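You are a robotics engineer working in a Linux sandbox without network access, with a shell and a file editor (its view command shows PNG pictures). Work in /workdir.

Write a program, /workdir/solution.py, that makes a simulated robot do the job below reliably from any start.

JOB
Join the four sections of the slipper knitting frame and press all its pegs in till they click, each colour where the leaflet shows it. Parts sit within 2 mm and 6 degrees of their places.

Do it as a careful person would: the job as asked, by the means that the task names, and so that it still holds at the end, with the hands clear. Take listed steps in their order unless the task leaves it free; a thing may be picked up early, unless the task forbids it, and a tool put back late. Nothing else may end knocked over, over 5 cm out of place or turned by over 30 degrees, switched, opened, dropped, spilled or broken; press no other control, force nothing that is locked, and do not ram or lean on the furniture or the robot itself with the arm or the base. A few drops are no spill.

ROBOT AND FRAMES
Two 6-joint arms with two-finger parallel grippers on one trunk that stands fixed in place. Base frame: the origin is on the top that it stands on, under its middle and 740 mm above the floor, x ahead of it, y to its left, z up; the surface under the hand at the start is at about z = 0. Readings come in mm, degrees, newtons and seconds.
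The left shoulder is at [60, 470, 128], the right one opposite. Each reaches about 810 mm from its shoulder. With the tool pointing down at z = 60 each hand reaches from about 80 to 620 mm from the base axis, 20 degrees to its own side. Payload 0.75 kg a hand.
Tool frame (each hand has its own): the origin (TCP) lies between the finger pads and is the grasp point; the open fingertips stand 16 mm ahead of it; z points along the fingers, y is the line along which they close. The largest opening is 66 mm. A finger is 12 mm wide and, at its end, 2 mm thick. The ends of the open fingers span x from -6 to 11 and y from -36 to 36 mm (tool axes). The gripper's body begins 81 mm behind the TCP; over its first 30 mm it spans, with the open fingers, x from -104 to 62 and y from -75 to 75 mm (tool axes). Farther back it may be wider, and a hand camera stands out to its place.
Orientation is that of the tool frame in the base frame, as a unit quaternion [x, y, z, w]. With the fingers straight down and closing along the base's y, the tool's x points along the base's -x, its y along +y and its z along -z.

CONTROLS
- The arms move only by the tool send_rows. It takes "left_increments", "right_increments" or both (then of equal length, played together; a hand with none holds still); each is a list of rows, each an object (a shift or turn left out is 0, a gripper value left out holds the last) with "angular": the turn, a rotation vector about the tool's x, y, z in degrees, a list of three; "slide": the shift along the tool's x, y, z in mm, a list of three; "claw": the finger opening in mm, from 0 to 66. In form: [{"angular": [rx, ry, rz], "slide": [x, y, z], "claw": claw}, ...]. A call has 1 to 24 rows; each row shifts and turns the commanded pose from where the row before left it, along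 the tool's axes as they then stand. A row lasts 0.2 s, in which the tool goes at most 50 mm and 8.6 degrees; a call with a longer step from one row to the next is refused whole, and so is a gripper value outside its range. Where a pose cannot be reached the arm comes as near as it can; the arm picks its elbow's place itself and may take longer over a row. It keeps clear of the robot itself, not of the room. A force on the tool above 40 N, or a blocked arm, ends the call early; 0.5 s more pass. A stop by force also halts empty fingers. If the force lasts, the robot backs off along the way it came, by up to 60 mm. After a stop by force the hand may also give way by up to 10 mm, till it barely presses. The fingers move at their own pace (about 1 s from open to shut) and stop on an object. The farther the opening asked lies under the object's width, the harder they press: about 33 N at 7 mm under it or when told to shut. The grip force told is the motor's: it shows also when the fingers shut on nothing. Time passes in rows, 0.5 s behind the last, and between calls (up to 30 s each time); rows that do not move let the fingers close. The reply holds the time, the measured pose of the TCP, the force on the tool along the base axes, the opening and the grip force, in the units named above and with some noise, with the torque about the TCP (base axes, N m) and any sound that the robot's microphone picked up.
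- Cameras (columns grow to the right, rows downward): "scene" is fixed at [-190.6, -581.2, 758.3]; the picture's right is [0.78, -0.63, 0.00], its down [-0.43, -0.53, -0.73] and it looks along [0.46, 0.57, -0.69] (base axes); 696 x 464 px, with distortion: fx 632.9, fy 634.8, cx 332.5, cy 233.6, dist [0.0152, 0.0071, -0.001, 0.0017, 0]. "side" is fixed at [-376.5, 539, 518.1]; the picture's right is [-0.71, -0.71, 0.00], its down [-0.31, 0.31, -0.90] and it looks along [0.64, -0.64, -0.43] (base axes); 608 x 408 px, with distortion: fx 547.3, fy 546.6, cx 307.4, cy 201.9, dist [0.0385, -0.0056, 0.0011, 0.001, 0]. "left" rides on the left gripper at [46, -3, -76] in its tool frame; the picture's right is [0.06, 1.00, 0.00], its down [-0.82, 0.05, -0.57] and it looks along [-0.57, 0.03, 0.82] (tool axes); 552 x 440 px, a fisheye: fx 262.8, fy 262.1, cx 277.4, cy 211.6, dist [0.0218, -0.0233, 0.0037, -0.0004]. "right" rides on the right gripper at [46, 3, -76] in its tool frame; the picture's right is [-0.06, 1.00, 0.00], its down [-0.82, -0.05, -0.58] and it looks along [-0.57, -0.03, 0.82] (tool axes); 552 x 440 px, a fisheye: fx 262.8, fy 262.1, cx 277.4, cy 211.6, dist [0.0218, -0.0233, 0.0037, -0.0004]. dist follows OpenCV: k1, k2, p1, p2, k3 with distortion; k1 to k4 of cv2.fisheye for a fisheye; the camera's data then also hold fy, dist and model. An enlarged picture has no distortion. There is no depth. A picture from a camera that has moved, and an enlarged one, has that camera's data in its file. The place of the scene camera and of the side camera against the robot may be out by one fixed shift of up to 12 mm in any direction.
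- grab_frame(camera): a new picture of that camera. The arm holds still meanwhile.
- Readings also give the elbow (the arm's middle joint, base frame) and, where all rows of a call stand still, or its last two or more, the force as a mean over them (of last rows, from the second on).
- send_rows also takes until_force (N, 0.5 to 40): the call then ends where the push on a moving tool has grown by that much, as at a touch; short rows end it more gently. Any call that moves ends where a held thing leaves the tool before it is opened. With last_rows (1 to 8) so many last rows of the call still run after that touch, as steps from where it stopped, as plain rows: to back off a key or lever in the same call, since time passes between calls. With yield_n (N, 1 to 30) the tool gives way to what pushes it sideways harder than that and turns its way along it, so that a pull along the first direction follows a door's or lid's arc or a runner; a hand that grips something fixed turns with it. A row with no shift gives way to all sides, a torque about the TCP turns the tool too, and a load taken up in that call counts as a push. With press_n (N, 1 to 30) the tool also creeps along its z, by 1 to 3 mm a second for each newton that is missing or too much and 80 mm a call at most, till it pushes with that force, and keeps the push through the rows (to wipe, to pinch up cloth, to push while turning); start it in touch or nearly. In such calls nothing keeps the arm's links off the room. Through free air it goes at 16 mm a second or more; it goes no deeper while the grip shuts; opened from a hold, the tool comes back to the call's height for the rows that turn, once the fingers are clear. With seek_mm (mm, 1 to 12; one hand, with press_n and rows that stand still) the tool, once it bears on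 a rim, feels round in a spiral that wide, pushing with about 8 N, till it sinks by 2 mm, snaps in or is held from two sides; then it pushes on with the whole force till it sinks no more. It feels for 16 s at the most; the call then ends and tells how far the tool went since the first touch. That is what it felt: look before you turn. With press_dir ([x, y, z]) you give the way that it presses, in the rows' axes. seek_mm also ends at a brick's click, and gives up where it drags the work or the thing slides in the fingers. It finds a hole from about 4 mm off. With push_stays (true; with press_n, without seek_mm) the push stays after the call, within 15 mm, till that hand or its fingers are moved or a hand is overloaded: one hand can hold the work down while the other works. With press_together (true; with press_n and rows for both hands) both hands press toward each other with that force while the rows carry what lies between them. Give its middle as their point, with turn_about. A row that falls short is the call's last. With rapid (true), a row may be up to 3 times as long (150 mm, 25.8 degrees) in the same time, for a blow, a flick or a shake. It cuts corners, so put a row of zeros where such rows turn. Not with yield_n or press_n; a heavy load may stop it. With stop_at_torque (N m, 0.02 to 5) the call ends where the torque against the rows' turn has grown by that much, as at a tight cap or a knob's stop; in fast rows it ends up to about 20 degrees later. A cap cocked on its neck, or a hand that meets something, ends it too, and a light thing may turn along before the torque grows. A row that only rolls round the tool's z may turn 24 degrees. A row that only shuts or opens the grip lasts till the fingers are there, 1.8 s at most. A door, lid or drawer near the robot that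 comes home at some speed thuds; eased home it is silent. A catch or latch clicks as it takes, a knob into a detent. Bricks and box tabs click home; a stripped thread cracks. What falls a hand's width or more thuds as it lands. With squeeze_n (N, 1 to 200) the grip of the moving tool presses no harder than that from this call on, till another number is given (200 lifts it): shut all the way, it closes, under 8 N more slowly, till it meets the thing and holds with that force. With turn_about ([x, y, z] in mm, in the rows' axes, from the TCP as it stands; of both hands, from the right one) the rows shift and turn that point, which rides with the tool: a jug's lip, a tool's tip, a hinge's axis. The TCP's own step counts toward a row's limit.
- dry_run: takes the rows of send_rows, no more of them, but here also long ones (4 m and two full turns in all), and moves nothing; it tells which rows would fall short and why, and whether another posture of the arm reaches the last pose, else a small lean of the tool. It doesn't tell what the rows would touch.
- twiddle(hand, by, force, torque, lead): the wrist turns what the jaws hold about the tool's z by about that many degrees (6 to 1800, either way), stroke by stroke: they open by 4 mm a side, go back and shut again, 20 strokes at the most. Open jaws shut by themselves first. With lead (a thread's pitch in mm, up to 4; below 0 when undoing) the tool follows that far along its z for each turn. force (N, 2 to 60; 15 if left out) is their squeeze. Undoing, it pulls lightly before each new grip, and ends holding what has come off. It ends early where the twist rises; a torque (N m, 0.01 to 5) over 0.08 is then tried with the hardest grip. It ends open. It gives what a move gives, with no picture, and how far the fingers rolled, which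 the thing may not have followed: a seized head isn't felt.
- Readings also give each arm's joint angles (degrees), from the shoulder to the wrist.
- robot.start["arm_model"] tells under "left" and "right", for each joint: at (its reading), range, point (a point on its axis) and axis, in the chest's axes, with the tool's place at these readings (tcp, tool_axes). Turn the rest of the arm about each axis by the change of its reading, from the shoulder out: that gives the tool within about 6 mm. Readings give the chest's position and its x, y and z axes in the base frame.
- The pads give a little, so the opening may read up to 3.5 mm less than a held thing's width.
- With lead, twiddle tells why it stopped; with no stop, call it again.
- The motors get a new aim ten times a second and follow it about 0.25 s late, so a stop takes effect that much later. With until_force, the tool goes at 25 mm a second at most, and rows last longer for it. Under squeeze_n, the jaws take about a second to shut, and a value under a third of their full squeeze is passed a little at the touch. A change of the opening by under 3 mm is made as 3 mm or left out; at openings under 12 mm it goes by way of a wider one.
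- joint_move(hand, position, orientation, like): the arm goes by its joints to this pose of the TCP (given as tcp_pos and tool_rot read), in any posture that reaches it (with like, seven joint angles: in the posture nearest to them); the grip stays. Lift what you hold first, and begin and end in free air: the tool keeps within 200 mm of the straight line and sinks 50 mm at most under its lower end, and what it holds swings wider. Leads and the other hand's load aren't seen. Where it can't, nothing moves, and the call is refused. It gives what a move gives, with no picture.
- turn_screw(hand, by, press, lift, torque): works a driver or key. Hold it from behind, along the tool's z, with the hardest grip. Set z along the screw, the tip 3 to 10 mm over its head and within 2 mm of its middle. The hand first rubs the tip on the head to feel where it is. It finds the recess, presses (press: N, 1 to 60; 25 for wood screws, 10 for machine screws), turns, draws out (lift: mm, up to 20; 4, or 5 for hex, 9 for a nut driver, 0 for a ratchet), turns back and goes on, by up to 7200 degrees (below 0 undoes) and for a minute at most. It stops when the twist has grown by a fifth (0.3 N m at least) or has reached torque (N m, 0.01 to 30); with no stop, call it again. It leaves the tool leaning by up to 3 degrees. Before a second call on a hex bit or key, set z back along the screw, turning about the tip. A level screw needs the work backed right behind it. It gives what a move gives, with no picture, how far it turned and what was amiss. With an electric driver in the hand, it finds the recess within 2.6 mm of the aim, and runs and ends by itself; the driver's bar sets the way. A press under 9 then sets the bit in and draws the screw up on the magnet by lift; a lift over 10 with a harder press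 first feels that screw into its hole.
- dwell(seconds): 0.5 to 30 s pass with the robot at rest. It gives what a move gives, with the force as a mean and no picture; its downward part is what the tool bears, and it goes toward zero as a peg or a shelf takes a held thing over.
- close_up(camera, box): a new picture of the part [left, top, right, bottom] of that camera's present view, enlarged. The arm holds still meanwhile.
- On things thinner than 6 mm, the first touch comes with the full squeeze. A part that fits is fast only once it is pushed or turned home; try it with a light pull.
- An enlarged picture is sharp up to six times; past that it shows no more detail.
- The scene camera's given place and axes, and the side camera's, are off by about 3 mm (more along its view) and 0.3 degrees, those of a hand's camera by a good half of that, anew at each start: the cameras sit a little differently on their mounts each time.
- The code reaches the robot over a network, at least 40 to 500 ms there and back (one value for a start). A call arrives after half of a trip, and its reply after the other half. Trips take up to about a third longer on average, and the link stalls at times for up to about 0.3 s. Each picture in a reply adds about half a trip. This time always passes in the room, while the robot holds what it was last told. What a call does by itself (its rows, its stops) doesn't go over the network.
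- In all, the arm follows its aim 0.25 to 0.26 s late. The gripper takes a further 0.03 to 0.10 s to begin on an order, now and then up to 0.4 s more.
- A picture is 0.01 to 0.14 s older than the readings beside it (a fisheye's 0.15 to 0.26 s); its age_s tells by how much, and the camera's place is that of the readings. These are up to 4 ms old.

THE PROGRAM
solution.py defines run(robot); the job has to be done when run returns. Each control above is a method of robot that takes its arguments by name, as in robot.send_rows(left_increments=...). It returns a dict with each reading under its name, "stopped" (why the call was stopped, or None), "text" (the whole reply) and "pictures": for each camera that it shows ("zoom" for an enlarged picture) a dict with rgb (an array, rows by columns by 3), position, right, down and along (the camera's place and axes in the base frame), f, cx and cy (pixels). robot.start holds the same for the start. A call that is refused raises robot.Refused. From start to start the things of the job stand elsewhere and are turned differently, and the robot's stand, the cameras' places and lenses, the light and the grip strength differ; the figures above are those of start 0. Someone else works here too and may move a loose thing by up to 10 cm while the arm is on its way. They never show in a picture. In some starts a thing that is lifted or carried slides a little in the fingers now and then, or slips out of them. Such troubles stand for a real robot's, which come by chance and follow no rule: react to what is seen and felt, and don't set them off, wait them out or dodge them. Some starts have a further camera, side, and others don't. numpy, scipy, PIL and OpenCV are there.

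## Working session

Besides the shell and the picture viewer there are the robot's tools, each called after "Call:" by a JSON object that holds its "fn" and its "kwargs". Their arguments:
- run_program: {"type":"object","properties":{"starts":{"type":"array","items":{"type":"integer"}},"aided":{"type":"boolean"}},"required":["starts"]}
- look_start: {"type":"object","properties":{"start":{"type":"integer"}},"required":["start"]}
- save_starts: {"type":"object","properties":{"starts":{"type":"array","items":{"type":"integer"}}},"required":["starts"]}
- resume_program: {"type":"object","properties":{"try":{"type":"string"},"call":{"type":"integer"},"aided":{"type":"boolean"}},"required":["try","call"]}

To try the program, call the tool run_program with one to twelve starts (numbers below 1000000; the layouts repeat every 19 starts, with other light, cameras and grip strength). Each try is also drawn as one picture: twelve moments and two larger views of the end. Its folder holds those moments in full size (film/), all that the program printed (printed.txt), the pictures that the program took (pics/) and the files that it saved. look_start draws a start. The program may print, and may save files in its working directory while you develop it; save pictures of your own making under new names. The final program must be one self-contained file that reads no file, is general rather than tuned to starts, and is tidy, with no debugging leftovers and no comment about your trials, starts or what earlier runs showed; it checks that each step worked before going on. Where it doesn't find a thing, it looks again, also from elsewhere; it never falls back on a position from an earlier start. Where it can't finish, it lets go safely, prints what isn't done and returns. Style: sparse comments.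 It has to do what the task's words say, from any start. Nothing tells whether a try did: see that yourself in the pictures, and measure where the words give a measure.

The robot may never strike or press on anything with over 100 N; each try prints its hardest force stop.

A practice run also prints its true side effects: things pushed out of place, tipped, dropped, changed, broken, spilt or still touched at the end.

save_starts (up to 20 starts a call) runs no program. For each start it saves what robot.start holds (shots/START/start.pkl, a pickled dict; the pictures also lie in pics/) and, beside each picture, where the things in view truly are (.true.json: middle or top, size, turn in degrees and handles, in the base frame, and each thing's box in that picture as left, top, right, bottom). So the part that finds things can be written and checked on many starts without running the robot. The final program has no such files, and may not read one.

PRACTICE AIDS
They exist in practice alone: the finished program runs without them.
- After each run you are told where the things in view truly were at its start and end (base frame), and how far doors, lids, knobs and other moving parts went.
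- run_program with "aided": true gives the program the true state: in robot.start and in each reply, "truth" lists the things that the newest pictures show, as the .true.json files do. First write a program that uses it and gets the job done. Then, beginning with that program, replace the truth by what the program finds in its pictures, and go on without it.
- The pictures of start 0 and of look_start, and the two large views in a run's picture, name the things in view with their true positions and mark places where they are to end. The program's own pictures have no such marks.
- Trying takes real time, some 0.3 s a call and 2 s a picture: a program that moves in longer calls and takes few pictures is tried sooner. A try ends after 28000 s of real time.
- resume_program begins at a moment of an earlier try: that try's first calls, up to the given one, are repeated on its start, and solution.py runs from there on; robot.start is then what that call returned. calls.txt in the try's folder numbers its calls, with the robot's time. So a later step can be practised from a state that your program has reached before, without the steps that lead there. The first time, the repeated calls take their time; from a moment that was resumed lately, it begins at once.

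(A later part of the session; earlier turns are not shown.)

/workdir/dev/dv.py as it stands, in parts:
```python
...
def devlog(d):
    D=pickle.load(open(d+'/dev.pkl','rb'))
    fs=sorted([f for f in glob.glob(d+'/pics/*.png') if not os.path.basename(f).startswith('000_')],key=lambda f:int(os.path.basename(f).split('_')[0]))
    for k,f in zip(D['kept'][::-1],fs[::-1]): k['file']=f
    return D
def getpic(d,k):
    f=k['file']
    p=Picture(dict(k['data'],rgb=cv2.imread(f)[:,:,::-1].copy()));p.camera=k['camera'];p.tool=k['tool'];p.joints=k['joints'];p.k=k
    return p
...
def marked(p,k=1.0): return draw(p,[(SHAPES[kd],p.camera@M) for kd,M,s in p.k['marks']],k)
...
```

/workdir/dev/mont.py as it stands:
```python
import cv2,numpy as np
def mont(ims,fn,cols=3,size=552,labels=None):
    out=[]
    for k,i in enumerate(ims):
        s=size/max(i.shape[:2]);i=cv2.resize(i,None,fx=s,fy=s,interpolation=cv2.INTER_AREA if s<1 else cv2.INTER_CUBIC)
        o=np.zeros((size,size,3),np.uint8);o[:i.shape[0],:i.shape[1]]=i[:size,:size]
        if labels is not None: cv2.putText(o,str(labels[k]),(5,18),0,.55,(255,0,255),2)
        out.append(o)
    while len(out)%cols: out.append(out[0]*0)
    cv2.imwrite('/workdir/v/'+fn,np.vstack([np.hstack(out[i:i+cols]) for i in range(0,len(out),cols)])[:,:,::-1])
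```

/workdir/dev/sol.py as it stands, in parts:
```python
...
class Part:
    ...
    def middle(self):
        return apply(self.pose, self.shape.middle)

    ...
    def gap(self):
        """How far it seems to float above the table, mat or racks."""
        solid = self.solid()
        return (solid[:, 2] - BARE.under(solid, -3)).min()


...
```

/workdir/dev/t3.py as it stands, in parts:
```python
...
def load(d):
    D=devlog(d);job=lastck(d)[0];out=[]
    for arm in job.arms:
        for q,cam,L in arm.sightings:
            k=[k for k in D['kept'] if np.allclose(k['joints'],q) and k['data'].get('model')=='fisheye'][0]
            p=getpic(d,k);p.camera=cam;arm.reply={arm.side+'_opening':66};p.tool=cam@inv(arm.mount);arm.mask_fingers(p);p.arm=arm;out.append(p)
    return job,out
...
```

View /workdir/v/b.png

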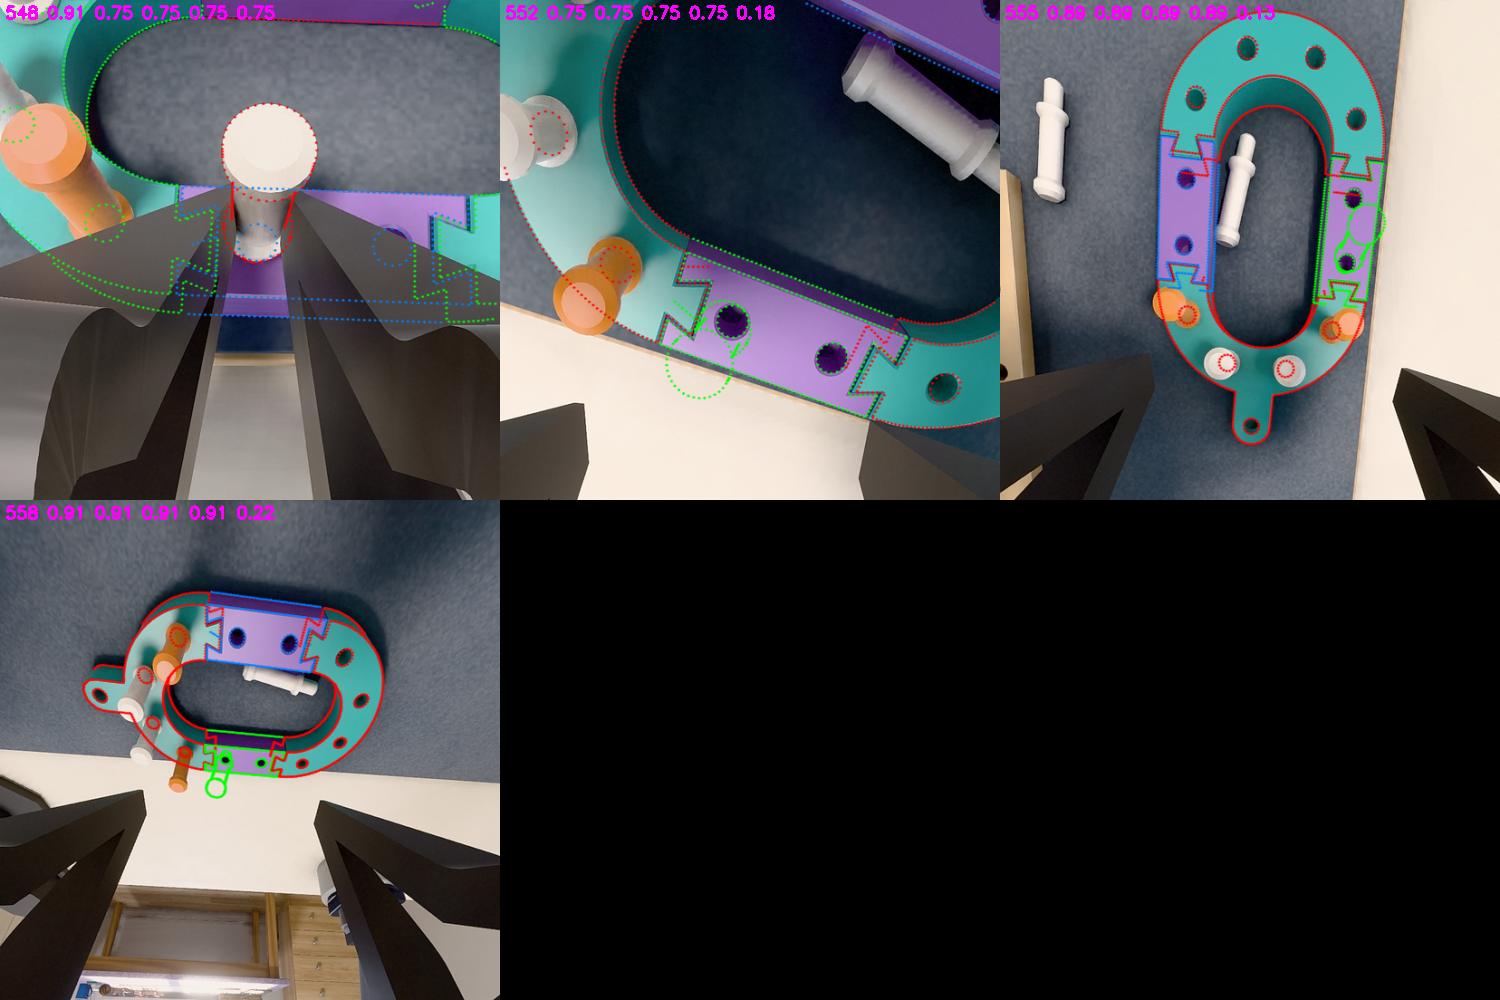

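View /workdir/v/a.png

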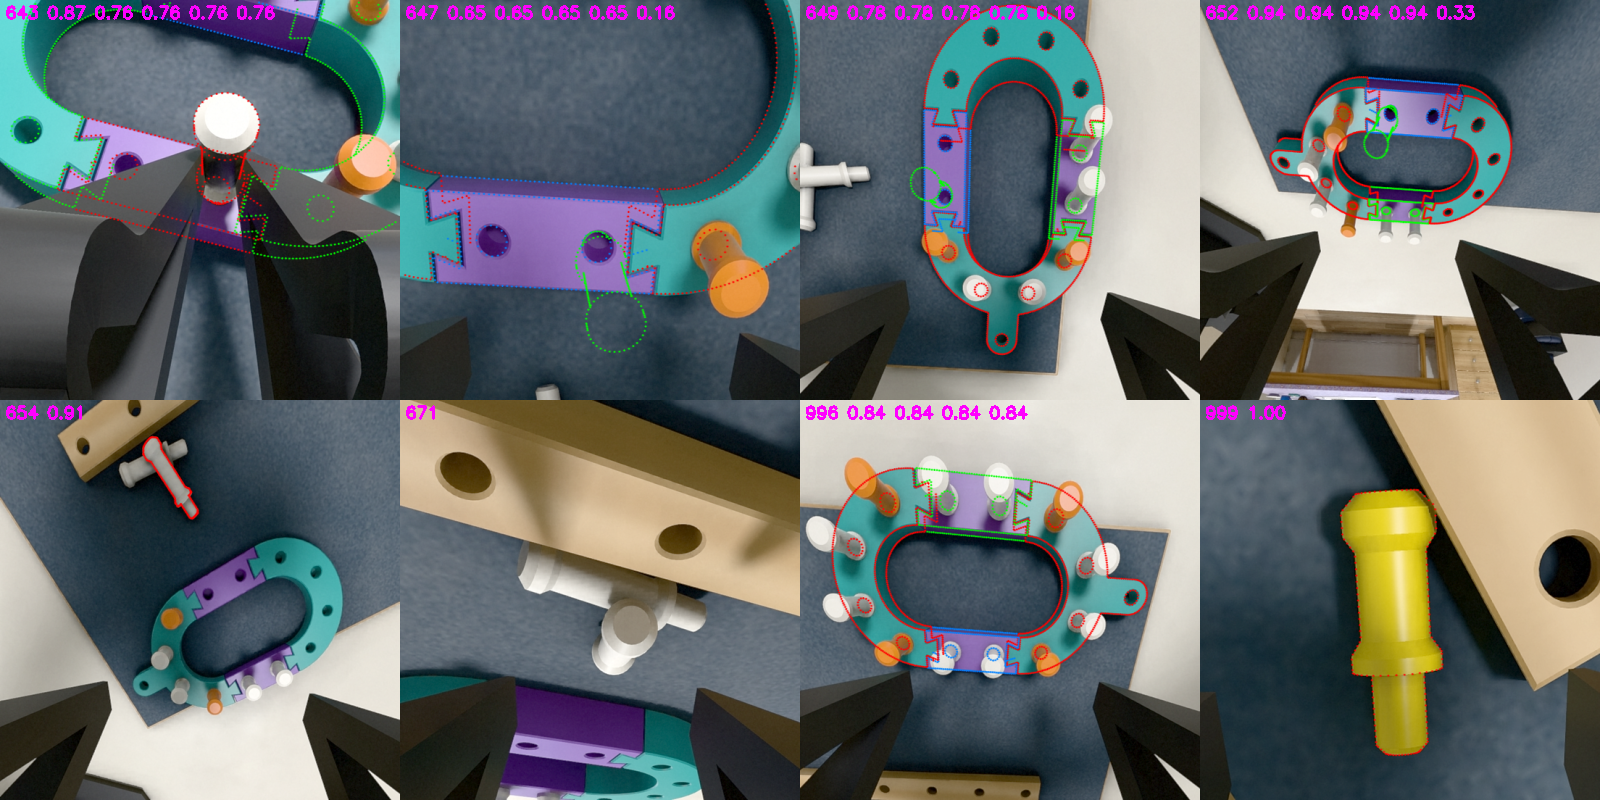

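```bash
cd /workdir/dev; cat > t17.py <<'EOF'
from dv import *
d=sys.argv[1];ck=sys.argv[2]
job,_,_=pickle.load(open(f'{d}/ck_{int(ck):04d}.pkl','rb'))
for p in job.parts: print(p.kind,p.middle,round(p.share,2),round(p.gap(),1),p.fitted)
EOF
python t17.py ../runs/017_start2 257 | grep white; cat > t18.py <<'EOF'
from dv import *
d=sys.argv[1];D=devlog(d);X=np.array(eval(sys.argv[2]));ims=[];lab=[]
for k in D['kept']:
    for kind,M,s in k['marks']:
        P=Part(kind,k['camera']@M)
        if np.linalg.norm(P.middle[:2]-X)<12 and s>0.5 and len(ims)<6: ims.append(marked(getpic(d,k)));lab.append(f"{k['call']} {s:.2f}");print(k['call'],kind,P.middle,s)
mont(ims,'a.png',3,600,lab)
EOF
python t18.py ../runs/017_start8 "[194,-190]"
```

```text
white [194.8  -11.5    6.85] 0.7 0.4 False
white [107.08 204.96  13.46] 0.98 -0.8 False
white [100.64 146.71  13.63] 0.98 -0.5 False
white [196.93 132.32   6.25] 0.7 0.1 False
white [ 22.75 268.62  13.5 ] 1.0 -0.5 False
white [-55.46 293.35  14.08] 0.99 0.1 False
white [  91.42 -366.6     6.16] 0.82 -0.3 False
white [60.2  12.87 13.12] 1.0 -1.3 False
white [104.95 -70.28  12.19] 1.0 -1.8 False
white [34.18 48.04 12.84] 0.97 -1.8 False
303 white [ 194.33 -190.31    6.78] 0.7212018656164574
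307 white [ 190.99 -193.14    6.32] 0.5973045521756061
```

View /workdir/v/a.png

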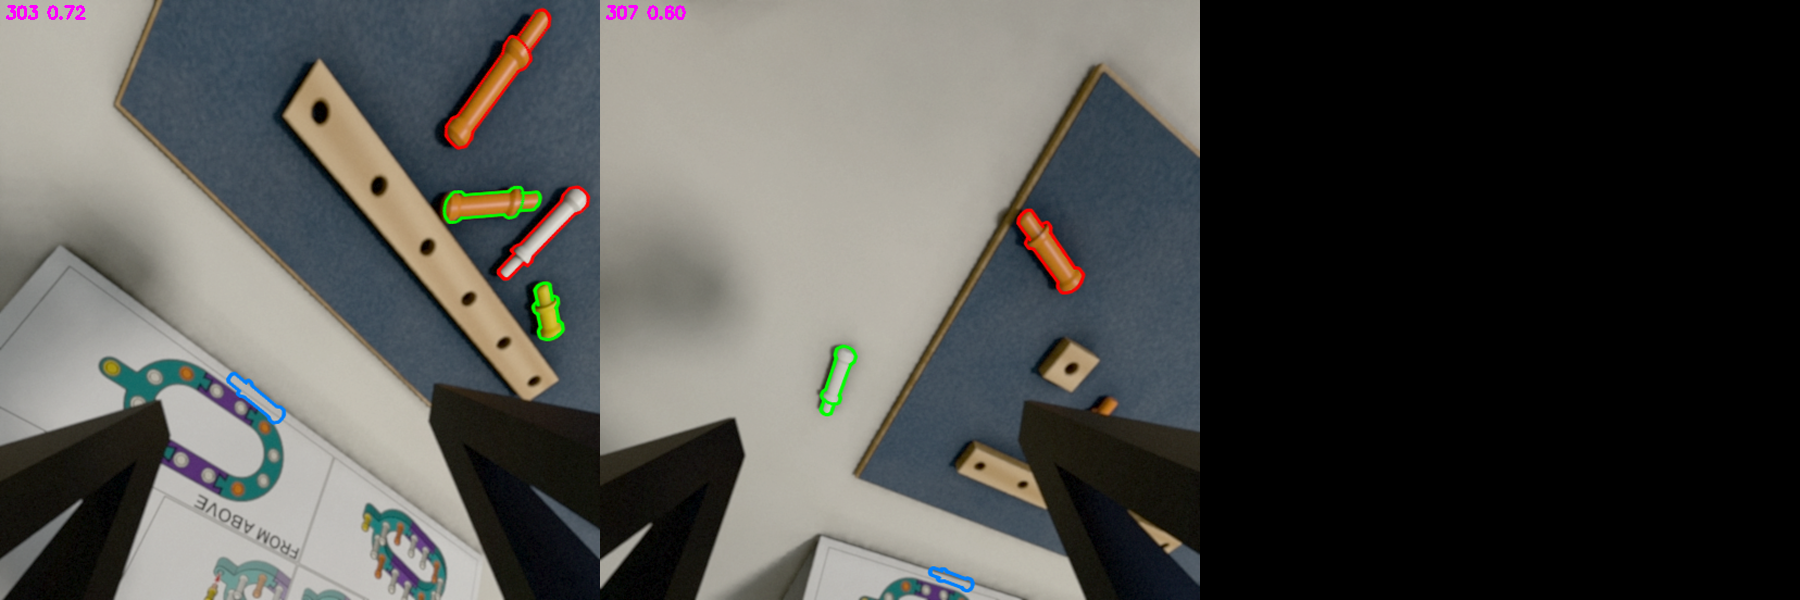

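```bash
cd /workdir && wc -l src/*.py dev/hooks.py && cat src/a_geo.py src/b_shapes.py
```

```text
  220 src/a_geo.py
  222 src/b_shapes.py
  313 src/c_arm.py
   91 src/d_room.py
  240 src/e_see.py
  177 src/f_job.py
  195 src/g_hand.py
  480 src/h_build.py
   48 dev/hooks.py
 1986 total
"""Builds the slipper knitting frame: joins its four sections, then presses in the thirteen pegs.

All places are in the work mat's frame (origin on the table under its middle, x towards the
leaflet, z up), in millimetres. Poses are 4 x 4 matrices.
"""
from copy import copy
from functools import lru_cache
from itertools import product

import cv2
import numpy as np
from scipy.optimize import linprog

UP = np.array([0.0, 0.0, 1.0])
DEG = np.pi / 180


# ---------------------------------------------------------------- geometry

def unit(v):
    return v / (np.linalg.norm(v, axis=-1, keepdims=True) + 1e-12)


def turn(axis, angle):
    """Rotation about x, y or z (0, 1, 2); the angle may be an array."""
    c, s = np.cos(angle), np.sin(angle)
    i, j = (axis + 1) % 3, (axis + 2) % 3
    R = np.zeros(np.shape(c) + (3, 3))
    R[..., axis, axis] = 1
    R[..., i, i], R[..., i, j], R[..., j, i], R[..., j, j] = c, -s, s, c
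    return R


def rotation(v):
    return cv2.Rodrigues(np.array(v, float))[0]


def rotvec(R):
    v = np.array([R[2, 1] - R[1, 2], R[0, 2] - R[2, 0], R[1, 0] - R[0, 1]]) / 2
    angle = np.arctan2(np.linalg.norm(v), (np.trace(R) - 1) / 2)
    return unit(v) * angle if angle < 3 else cv2.Rodrigues(np.ascontiguousarray(R))[0].ravel()


def pose(R, p):
    M = np.zeros(np.broadcast_shapes(np.shape(R)[:-2], np.shape(p)[:-1]) + (4, 4))
    M[..., :3, :3], M[..., :3, 3], M[..., 3, 3] = R, p, 1
    return M


def shift(x=0.0, y=0.0, z=0.0):
    return pose(np.eye(3), [x, y, z])


def planar(x, y, z, degrees):
    return pose(turn(2, degrees * DEG), [x, y, z])


def inv(M):
    return np.linalg.inv(M)


def apply(M, points):
    return np.asarray(points, float) @ M[:3, :3].T + M[:3, 3]


def apply_all(poses, points):
    return points @ poses[:, :3, :3].transpose(0, 2, 1) + poses[:, None, :3, 3]


def nudge(M, x):
    return M @ pose(rotation(x[3:6]), x[:3])


def offset(A, B):
    """The nudge that takes A to B."""
    D = inv(A) @ B
    return np.r_[D[:3, 3], rotvec(D[:3, :3])]


def heading(v):
    return np.arctan2(v[1], v[0]) / DEG


def wrap(degrees):
    return (degrees + 180) % 360 - 180


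def pointing(yaw, tilt=0.0, lean=0.0):
    """Tool pointing down; its camera is on the side away from yaw, and rises with tilt."""
    return turn(2, yaw * DEG) @ np.diag([-1.0, 1, -1]) @ turn(0, lean * DEG) @ turn(1, tilt * DEG)


def grid(*axes):
    return [a.ravel() for a in np.meshgrid(*axes, indexing='ij')]


def jacobian(function, x, step):
    value = function(x)
    columns = [(function(x + step * e) - value) / step for e in np.eye(len(x))]
    return value, np.stack(columns, -1)


# ---------------------------------------------------------------- pictures

class Picture:
    def __init__(self, data):
        self.data, self.rgb = data, data['rgb']
        self.model = data.get('model')
        self.focal = np.array([data['f'], data.get('fy', data['f'])])
        self.centre = np.array([data['cx'], data['cy']])
        u, _, v = np.linalg.svd(np.array([data['right'], data['down'], data['along']], float).T)
        self.told = pose(u @ v, data['position'])
        self.camera = self.told
        self.size = np.array(self.rgb.shape[1::-1])
        self.cover = np.full(self.rgb.shape[:2], -np.inf, np.float32)
        self.smooth = cv2.GaussianBlur(self.rgb.astype(np.float32), (0, 0), 0.9)
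        grey = self.smooth.mean(2, keepdims=True)
        self.channels = np.concatenate([grey, 1.5 * (self.smooth - grey)], 2)

    def pixels(self, X):
        """Pixels of points given in the camera's frame."""
        xy, z = X[..., :2], X[..., 2:]
        if self.model == 'fisheye':
            r = np.linalg.norm(xy, axis=-1, keepdims=True) + 1e-12
            t = np.minimum(np.arctan2(r, z), 1.6)
            xy = xy / r * t * np.polyval(np.r_[self.data['dist'][::-1], 1], t * t)
        else:
            xy = xy / np.maximum(z, 1e-3)
        if self.model == 'radial':
            k1, k2, p1, p2, k3 = self.data['dist']
            a, b = np.clip(xy[..., :1], -2, 2), np.clip(xy[..., 1:], -2, 2)
            r2 = a * a + b * b
            xy = xy * np.polyval([k3, k2, k1, 1], r2) + np.concatenate(
                [2 * p1 * a * b + p2 * (r2 + 2 * a * a), p1 * (r2 + 2 * b * b) + 2 * p2 * a * b], -1)
        return xy * self.focal + self.centre

    def project(self, points):
        return self.pixels(apply(inv(self.camera), points))

    def shows(self, uv, z):
        """Whether points of height z at these pixels are in view and not hidden."""
        cell = np.clip(uv, 0, self.size - 1).astype(int)
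        return ((uv > 3) & (uv < self.size - 4)).all(-1) & (z > self.cover[cell[..., 1], cell[..., 0]])

    def sees(self, points):
        return self.shows(self.project(points), points[..., 2])

    def hide(self, solids, margin):
        """Leaves out what lies behind and below these convex clouds of points."""
        cover, pad = np.full_like(self.cover, -np.inf), np.array(grid(*[(-margin, margin)] * 3)).T
        for solid in sorted(solids, key=lambda solid: solid[:, 2].max()):
            X = apply(inv(self.camera), (solid[:, None] + pad).reshape(-1, 3))
            if X[:, 2].max() > 5:
                hull = cv2.convexHull(np.clip(self.pixels(X), -9e3, 9e3).astype(np.int32))
                cv2.fillConvexPoly(cover, hull, float(solid[:, 2].max()))
        self.cover = np.maximum(self.cover, cover)

    def behind(self, parts):
        """The same picture without what the racks and these parts hide."""
        picture = copy(self)
        picture.hide(MAT.rack_tops + [piece for part in parts for piece in part.pieces()], 0.8)
        return picture

    def sample(self, image, uv):
        uv = np.clip(uv, -1e4, 1e4).astype(np.float32)
        return cv2.remap(image, uv[..., 0], uv[..., 1], cv2.INTER_LINEAR,
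                         borderMode=cv2.BORDER_REPLICATE)

    def edges(self, uv, normals, reach):
        """Distance along each normal to the best edge within reach, and that edge's strength."""
        steps = np.arange(-reach - 1, reach + 1.01)
        line = uv[:, None] + steps[:, None] * normals[:, None]
        along = normals[:, None, ::-1] * [-1, 1]
        profile = sum(self.sample(self.channels, line + k * along) for k in (-1.2, 0, 1.2)) / 3
        g = np.linalg.norm(np.diff(profile, axis=1), axis=2)
        g /= 2 * np.sqrt(profile[..., 0].mean(1, keepdims=True) + 4)
        at = steps[1:-2] + 0.5
        peak = (g[:, 1:-1] >= g[:, :-2]) & (g[:, 1:-1] > g[:, 2:])
        score = peak * np.sqrt(g[:, 1:-1]) * np.exp(-(at / reach) ** 2)
        k, i = score.argmax(1), np.arange(len(uv))
        a, b, c = g[i, k], g[i, k + 1], g[i, k + 2]
        fine = np.clip(0.5 * (a - c) / np.minimum(a - 2 * b + c, -1e-6), -0.5, 0.5)
        return at[k] + fine, np.where(score.max(1) > 0, b, 0)

    def outline(self, shape, M):
        """The shape's visible edges at M: their points on it, pixels, normals and weights."""
        local = inv(self.camera) @ M
        points, tangents, weights = shape.contour(inv(local)[:3, 3])
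        uv = self.pixels(apply(local, points))
        along = unit(self.pixels(apply(local, points + 0.05 * tangents)) - uv)
        ok = (weights > 0) & self.shows(uv, apply(M, points)[:, 2])
        return points[ok], uv[ok], along[ok, ::-1] * [-1, 1], weights[ok]

    def fit(self, shape, M, spread, reaches=(12, 8, 6, 4, 3, 2, 2), about=None):
        """Moves the shape till its edges lie on the picture's.

        spread is how far each nudge of the first guess may be off. Gives the pose, the share
        of the edges that were found, and the information that they hold about a nudge.
        """
        about = M if about is None else about
        prior = np.diag(1 / np.array(spread, float) ** 2)
        view = inv(self.camera)
        for reach in reaches:
            points, uv, normals, weights = self.outline(shape, M)
            if len(uv) < 20:
                return M, 0.0, np.zeros((6, 6))
            distance, strength = self.edges(uv, normals, reach)
            found = uv + distance[:, None] * normals
            trust = np.clip((strength - 0.05) / 0.15, 0, 1)
            scale = 0.3 * reach
            for _ in range(3):
                miss, J = jacobian(
                    lambda x: ((self.pixels(apply(view @ nudge(M, x), points)) - found)
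                               * normals).sum(1), np.zeros(6), 1e-4)
                w = weights * trust / (1 + (miss / scale) ** 2) ** 2 / max(1, scale) ** 2
                information = J.T @ (J * w[:, None])
                M = nudge(M, -np.linalg.solve(information + prior,
                                              J.T @ (w * miss) + prior @ offset(about, M)))
        share = np.average((np.abs(miss) < 1) * trust, weights=weights)
        return M, share, information


# ---------------------------------------------------------------- the kit's shapes

MAT_HALF, MAT_TOP, RACK_HEIGHT = np.array([117.5, 327.3]), 8.0, 10.5
RACKS = [(62.2, 165, 11.3, 106.3, 6), (62.2, -165, 11.3, 106.3, 6), (-20, -255, 11.3, 11.3, 1)]
THICK, RING, HALF_STRAIGHT, STEM, PEG_RADIUS = 18.0, 36.0, 28.0, 11.0, 6.0


def arc(radius, first, last, count, x=0.0):
    t = np.linspace(first, last, count) * DEG
    return list(zip(x + radius * np.cos(t), radius * np.sin(t)))


def box(a, b):
    return np.array([(a, -b), (a, b), (-a, b), (-a, -b)], float)


def at_height(xy, z):
    return np.c_[xy, np.zeros(len(xy)) + z]


def along_polygon(corners, step):
    """Evenly spread points of a counter-clockwise polygon, with tangents and outward normals."""
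    sides = np.roll(corners, -1, 0) - corners
    counts = np.maximum(1, np.round(np.linalg.norm(sides, axis=1) / step)).astype(int)
    points = [a + d * (np.arange(n)[:, None] + 0.5) / n for a, d, n in zip(corners, sides, counts)]
    tangents = np.repeat(unit(sides), counts, 0)
    return np.vstack(points), tangents, tangents[:, ::-1] * [1, -1]


def circles(centres, radius, z, count):
    u = np.array(arc(1, 0, 360, count + 1)[:-1])
    points = (np.reshape(centres, (-1, 1, 2)) + radius * u).reshape(-1, 2)
    return at_height(points, z), at_height(np.tile(u[:, ::-1] * [1, -1], (len(centres), 1)), 0)


class Section:
    """A flat piece with chamfered edges and holes; its origin lies in its underside."""
    chamfer, hole_radius = 0.4, 3.74

    def __init__(self, corners, holes):
        self.corners, self.holes = np.array(corners, float), np.array(holes, float)
        self.rim, self.tangents, self.normals = along_polygon(self.corners, 1.2)
        self.low = self.corners.min(0) - 1
        inside = np.zeros((4 * (self.corners.max(0) - self.low + 1)[::-1]).astype(int), np.uint8)
        cv2.fillPoly(inside, [np.round(64 * (self.corners - self.low)).astype(np.int32)], 1, shift=4)
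        self.inside = cv2.erode(inside, np.ones((3, 3)))
        self.middle = np.r_[np.argwhere(inside).mean(0)[::-1] / 4 + self.low, THICK / 2]
        self.solid = np.vstack([at_height(self.rim, 0), at_height(self.rim, THICK)])
        self.pieces = [self.solid[np.linalg.norm(self.solid[:, :2] - seed, axis=1) < 16]
                       for seed in (self.rim - 10 * self.normals)[::10]]

    def covers(self, xy):
        cell = np.round(4 * (xy - self.low)).astype(int)
        cell = np.clip(cell, 0, np.array(self.inside.shape[::-1]) - 1)
        return self.inside[cell[..., 1], cell[..., 0]] > 0

    def hides(self, points, eye):
        rays = eye - points
        k = (np.linspace(0.5, THICK - 0.7, 12) - points[:, 2:]) / rays[:, 2:]
        crossings = points[:, None, :2] + k[..., None] * rays[:, None, :2]
        return ((k > 0) & (k < 1) & self.covers(crossings)).any(1)

    def contour(self, eye):
        c = self.chamfer
        facing = ((eye[:2] - self.rim) * self.normals).sum(1)
        inset = np.where(facing > 0, c / 2, np.where(-facing > eye[2] - THICK, c, 0))
        top = at_height(self.rim - self.normals * inset[:, None], THICK - c + inset)
        inset = np.where(facing > eye[2], c, 0)
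        bottom = at_height(self.rim - self.normals * inset[:, None], c - inset)
        holes, round_holes = circles(self.holes, self.hole_radius, THICK - c, 16)
        tangents = at_height(self.tangents, 0)
        weights = np.r_[np.where(facing > 0, 0.3, 1), (facing > 0) & ~self.hides(bottom, eye),
                        np.ones(len(holes))]
        return np.vstack([top, bottom, holes]), np.vstack([tangents, tangents, round_holes]), weights


def straight_section():
    half = [(28, -11.1), (28, -4.5), (20.87, -7.15), (20.87, 7.15), (28, 4.5), (28, 11.1)]
    return Section(half + [(-x, -y) for x, y in half], [(13.04, 0), (-13.04, 0)])


def end_section(lug):
    """Half a ring round the origin on the side of +x; its tenons point along -x."""
    def tenon(y):
        return [(0, y + 3.75), (-7.0, y + 6.4), (-7.0, y - 6.4), (0, y - 3.75)]
    outer, holes = arc(47, -90, 90, 70), arc(36.09, -67.44, 67.44, 4)
    if lug:
        outer = arc(47, -90, -11, 30) + arc(8.98, -90, 90, 16, 61.92) + arc(47, 11, 90, 30)
        holes.append((62.04, 0))
    return Section(outer + tenon(RING) + arc(24.87, 90, -90, 40) + tenon(-RING), holes)


class Peg:
    """A turned peg along z, with its origin at the tip of the stem."""

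    def __init__(self, length):
        self.length = n = length
        self.profile = np.array([(0, 0), (2.4, 0), (3.52, 1.17), (3.52, 11), (6, 11.01),
                                 (6, 13.1), (4.6, 15.15), (4.6, n - 7), (6, n - 5),
                                 (6, n - 2), (4, n), (0, n + 1e-6)])
        self.sides = np.diff(self.profile, axis=0)
        self.normals = unit(self.sides[:, ::-1] * [1, -1])
        self.middle = np.array([0, 0, (n + 5) / 2])
        self.solid = np.vstack([circles([(0, 0)], self.radius(z), z, 12)[0]
                                for z in np.linspace(0.01, n - 0.01, 30)])
        self.pieces = [self.solid[k:k + 72] for k in range(0, 360, 60)]

    def radius(self, z):
        return np.interp(z, self.profile[1:-1, 1], self.profile[1:-1, 0], left=-9, right=-9)

    def hides(self, points, eye):
        Q = points[:, None] + unit(eye - points)[:, None] * np.arange(0.8, 45, 0.8)[:, None]
        return (np.hypot(Q[..., 0], Q[..., 1]) < self.radius(Q[..., 2]) - 0.12).any(1)

    def contour(self, eye):
        away, azimuth = np.hypot(eye[0], eye[1]) + 1e-9, np.arctan2(eye[1], eye[0])
        points, tangents, seen = [], [], []
        for (r, z), (dr, dz), (nr, nz) in zip(self.profile[1:], self.sides[1:-1], self.normals[1:]):
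            graze = (r * nr - nz * (eye[2] - z)) / (nr * away + 1e-12)
            if abs(graze) < 1:
                count = int(np.hypot(dr, dz) / 0.8) + 1
                k = (np.arange(count) + 0.5) / count
                for side in (1, -1):
                    a = azimuth + side * np.arccos(graze)
                    u = np.array([np.cos(a), np.sin(a)])
                    points.append(at_height((r + k * dr)[:, None] * u, z + k * dz))
                    tangents.append(np.tile(-side * unit(np.r_[dr * u, dz]), (count, 1)))
                    seen.append(np.ones(count, bool))
        ring, round_ring = circles([(0, 0)], 1, 0, 36)
        for j, (r, z) in enumerate(self.profile[1:-1]):
            (dr0, dz0), (dr1, dz1) = self.sides[j:j + 2]
            if dr0 * dz1 > dz0 * dr1:
                below, above = (nr * (ring @ eye - r) + nz * (eye[2] - z) > 0
                                for nr, nz in self.normals[j:j + 2])
                points.append(r * ring + z * UP)
                tangents.append(round_ring * np.where(below, 1, -1)[:, None])
                seen.append(below != above)
        seen = np.concatenate(seen)
        points, tangents = np.vstack(points)[seen], np.vstack(tangents)[seen]
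        return points, tangents, 1.0 * ~self.hides(points, eye)


class Standing:
    """A peg without its stem, which is in a hole."""

    def __init__(self, peg):
        self.peg = peg

    def contour(self, eye):
        points, tangents, weights = self.peg.contour(eye)
        return points, tangents, weights * (points[:, 2] > STEM)


class Joined:
    """Some of the sections of a frame, with the edges left out that the others touch or hide."""

    def __init__(self, members, frame, M):
        self.places = {part: inv(M) @ part.pose for part in frame}
        self.members = members

    def contour(self, eye):
        found = []
        for part in self.members:
            M = self.places[part]
            points, tangents, weights = part.shape.contour(apply(inv(M), eye))
            points, tangents = apply(M, points), tangents @ M[:3, :3].T
            for other, N in self.places.items():
                if other is not part:
                    beside = apply(inv(N), points + 2.5 * np.cross(tangents, UP))
                    weights = weights * ~(other.shape.covers(beside[:, :2])
                                          | other.shape.hides(apply(inv(N), points), apply(inv(N), eye)))
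            found.append((points, tangents, weights))
        return [np.concatenate(column) for column in zip(*found)]


class Mat:
    """The felt's border and the wooden racks on it."""

    def __init__(self):
        self.border = along_polygon(box(*MAT_HALF), 6.5)
        racks = [along_polygon(box(a, b) + (x, y), 5.6) for x, y, a, b, _ in RACKS]
        self.racks = [np.vstack(column) for column in zip(*racks)]
        self.holes = [(x, y + 38 * (k - (n - 1) / 2)) for x, y, _, _, n in RACKS for k in range(n)]
        self.rack_tops = [at_height(box(a, b / n) + (x, y + b / n * (2 * k + 1 - n)), MAT_TOP + RACK_HEIGHT)
                          for x, y, a, b, n in RACKS for k in range(n)]

    def contour(self, eye):
        rim, tangents, normals = self.racks
        facing = ((eye[:2] - rim) * normals).sum(1) > 0
        holes, round_holes = circles(self.holes, 3.3, MAT_TOP + RACK_HEIGHT, 8)
        points = [at_height(self.border[0], MAT_TOP),
                  at_height(rim, MAT_TOP + RACK_HEIGHT * ~facing), holes]
        tangents = [at_height(self.border[1], 0), at_height(tangents, 0), round_holes]
        weights = np.r_[np.ones(len(points[0])), np.where(facing, 0.4, 1), np.ones(len(holes))]
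        return np.vstack(points), np.vstack(tangents), weights

    def search(self, picture, guesses, margin):
        """Of many poses of the mat, the one with dark felt inside and light things around it."""
        rim, normals = (np.vstack([self.border[k], self.racks[k] * (1 - k)])[::2] for k in (0, 2))
        sides = [at_height(rim + k * margin * normals, MAT_TOP) for k in (1, -1)]
        grey = cv2.GaussianBlur(picture.channels[..., 0], (0, 0), 1.5)
        local = inv(picture.camera) @ guesses
        uv = [picture.pixels(apply_all(local, side)) for side in sides]
        step = picture.sample(grey, uv[0]) - picture.sample(grey, uv[1])
        score = (np.clip(step, -50, 50) * picture.shows(uv[0], 0) * picture.shows(uv[1], 0)).sum(1)
        return guesses[score.argmax()]


MAT = Mat()
SHAPES = {'lugged': end_section(True), 'plain': end_section(False), 'straight': straight_section(),
          'white': Peg(45), 'orange': Peg(45), 'yellow': Peg(33)}
KIT = {'lugged': 1, 'plain': 1, 'straight': 2, 'white': 8, 'orange': 4, 'yellow': 1}


def locate_mat(picture):
    """The mat's pose in the robot's base frame, from a fixed camera."""
    x, y, yaw = grid(np.arange(170, 430, 8), np.arange(-200, 201, 8), np.arange(-12, 13, 3))
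    M = MAT.search(picture, pose(turn(2, yaw * DEG), np.c_[x, y, 0 * x]), 8)
    M, share, _ = picture.fit(MAT, M, (10, 10, 0.1, 1e-3, 1e-3, 0.05), (8, 6, 4, 3, 2))
    return M, share
```

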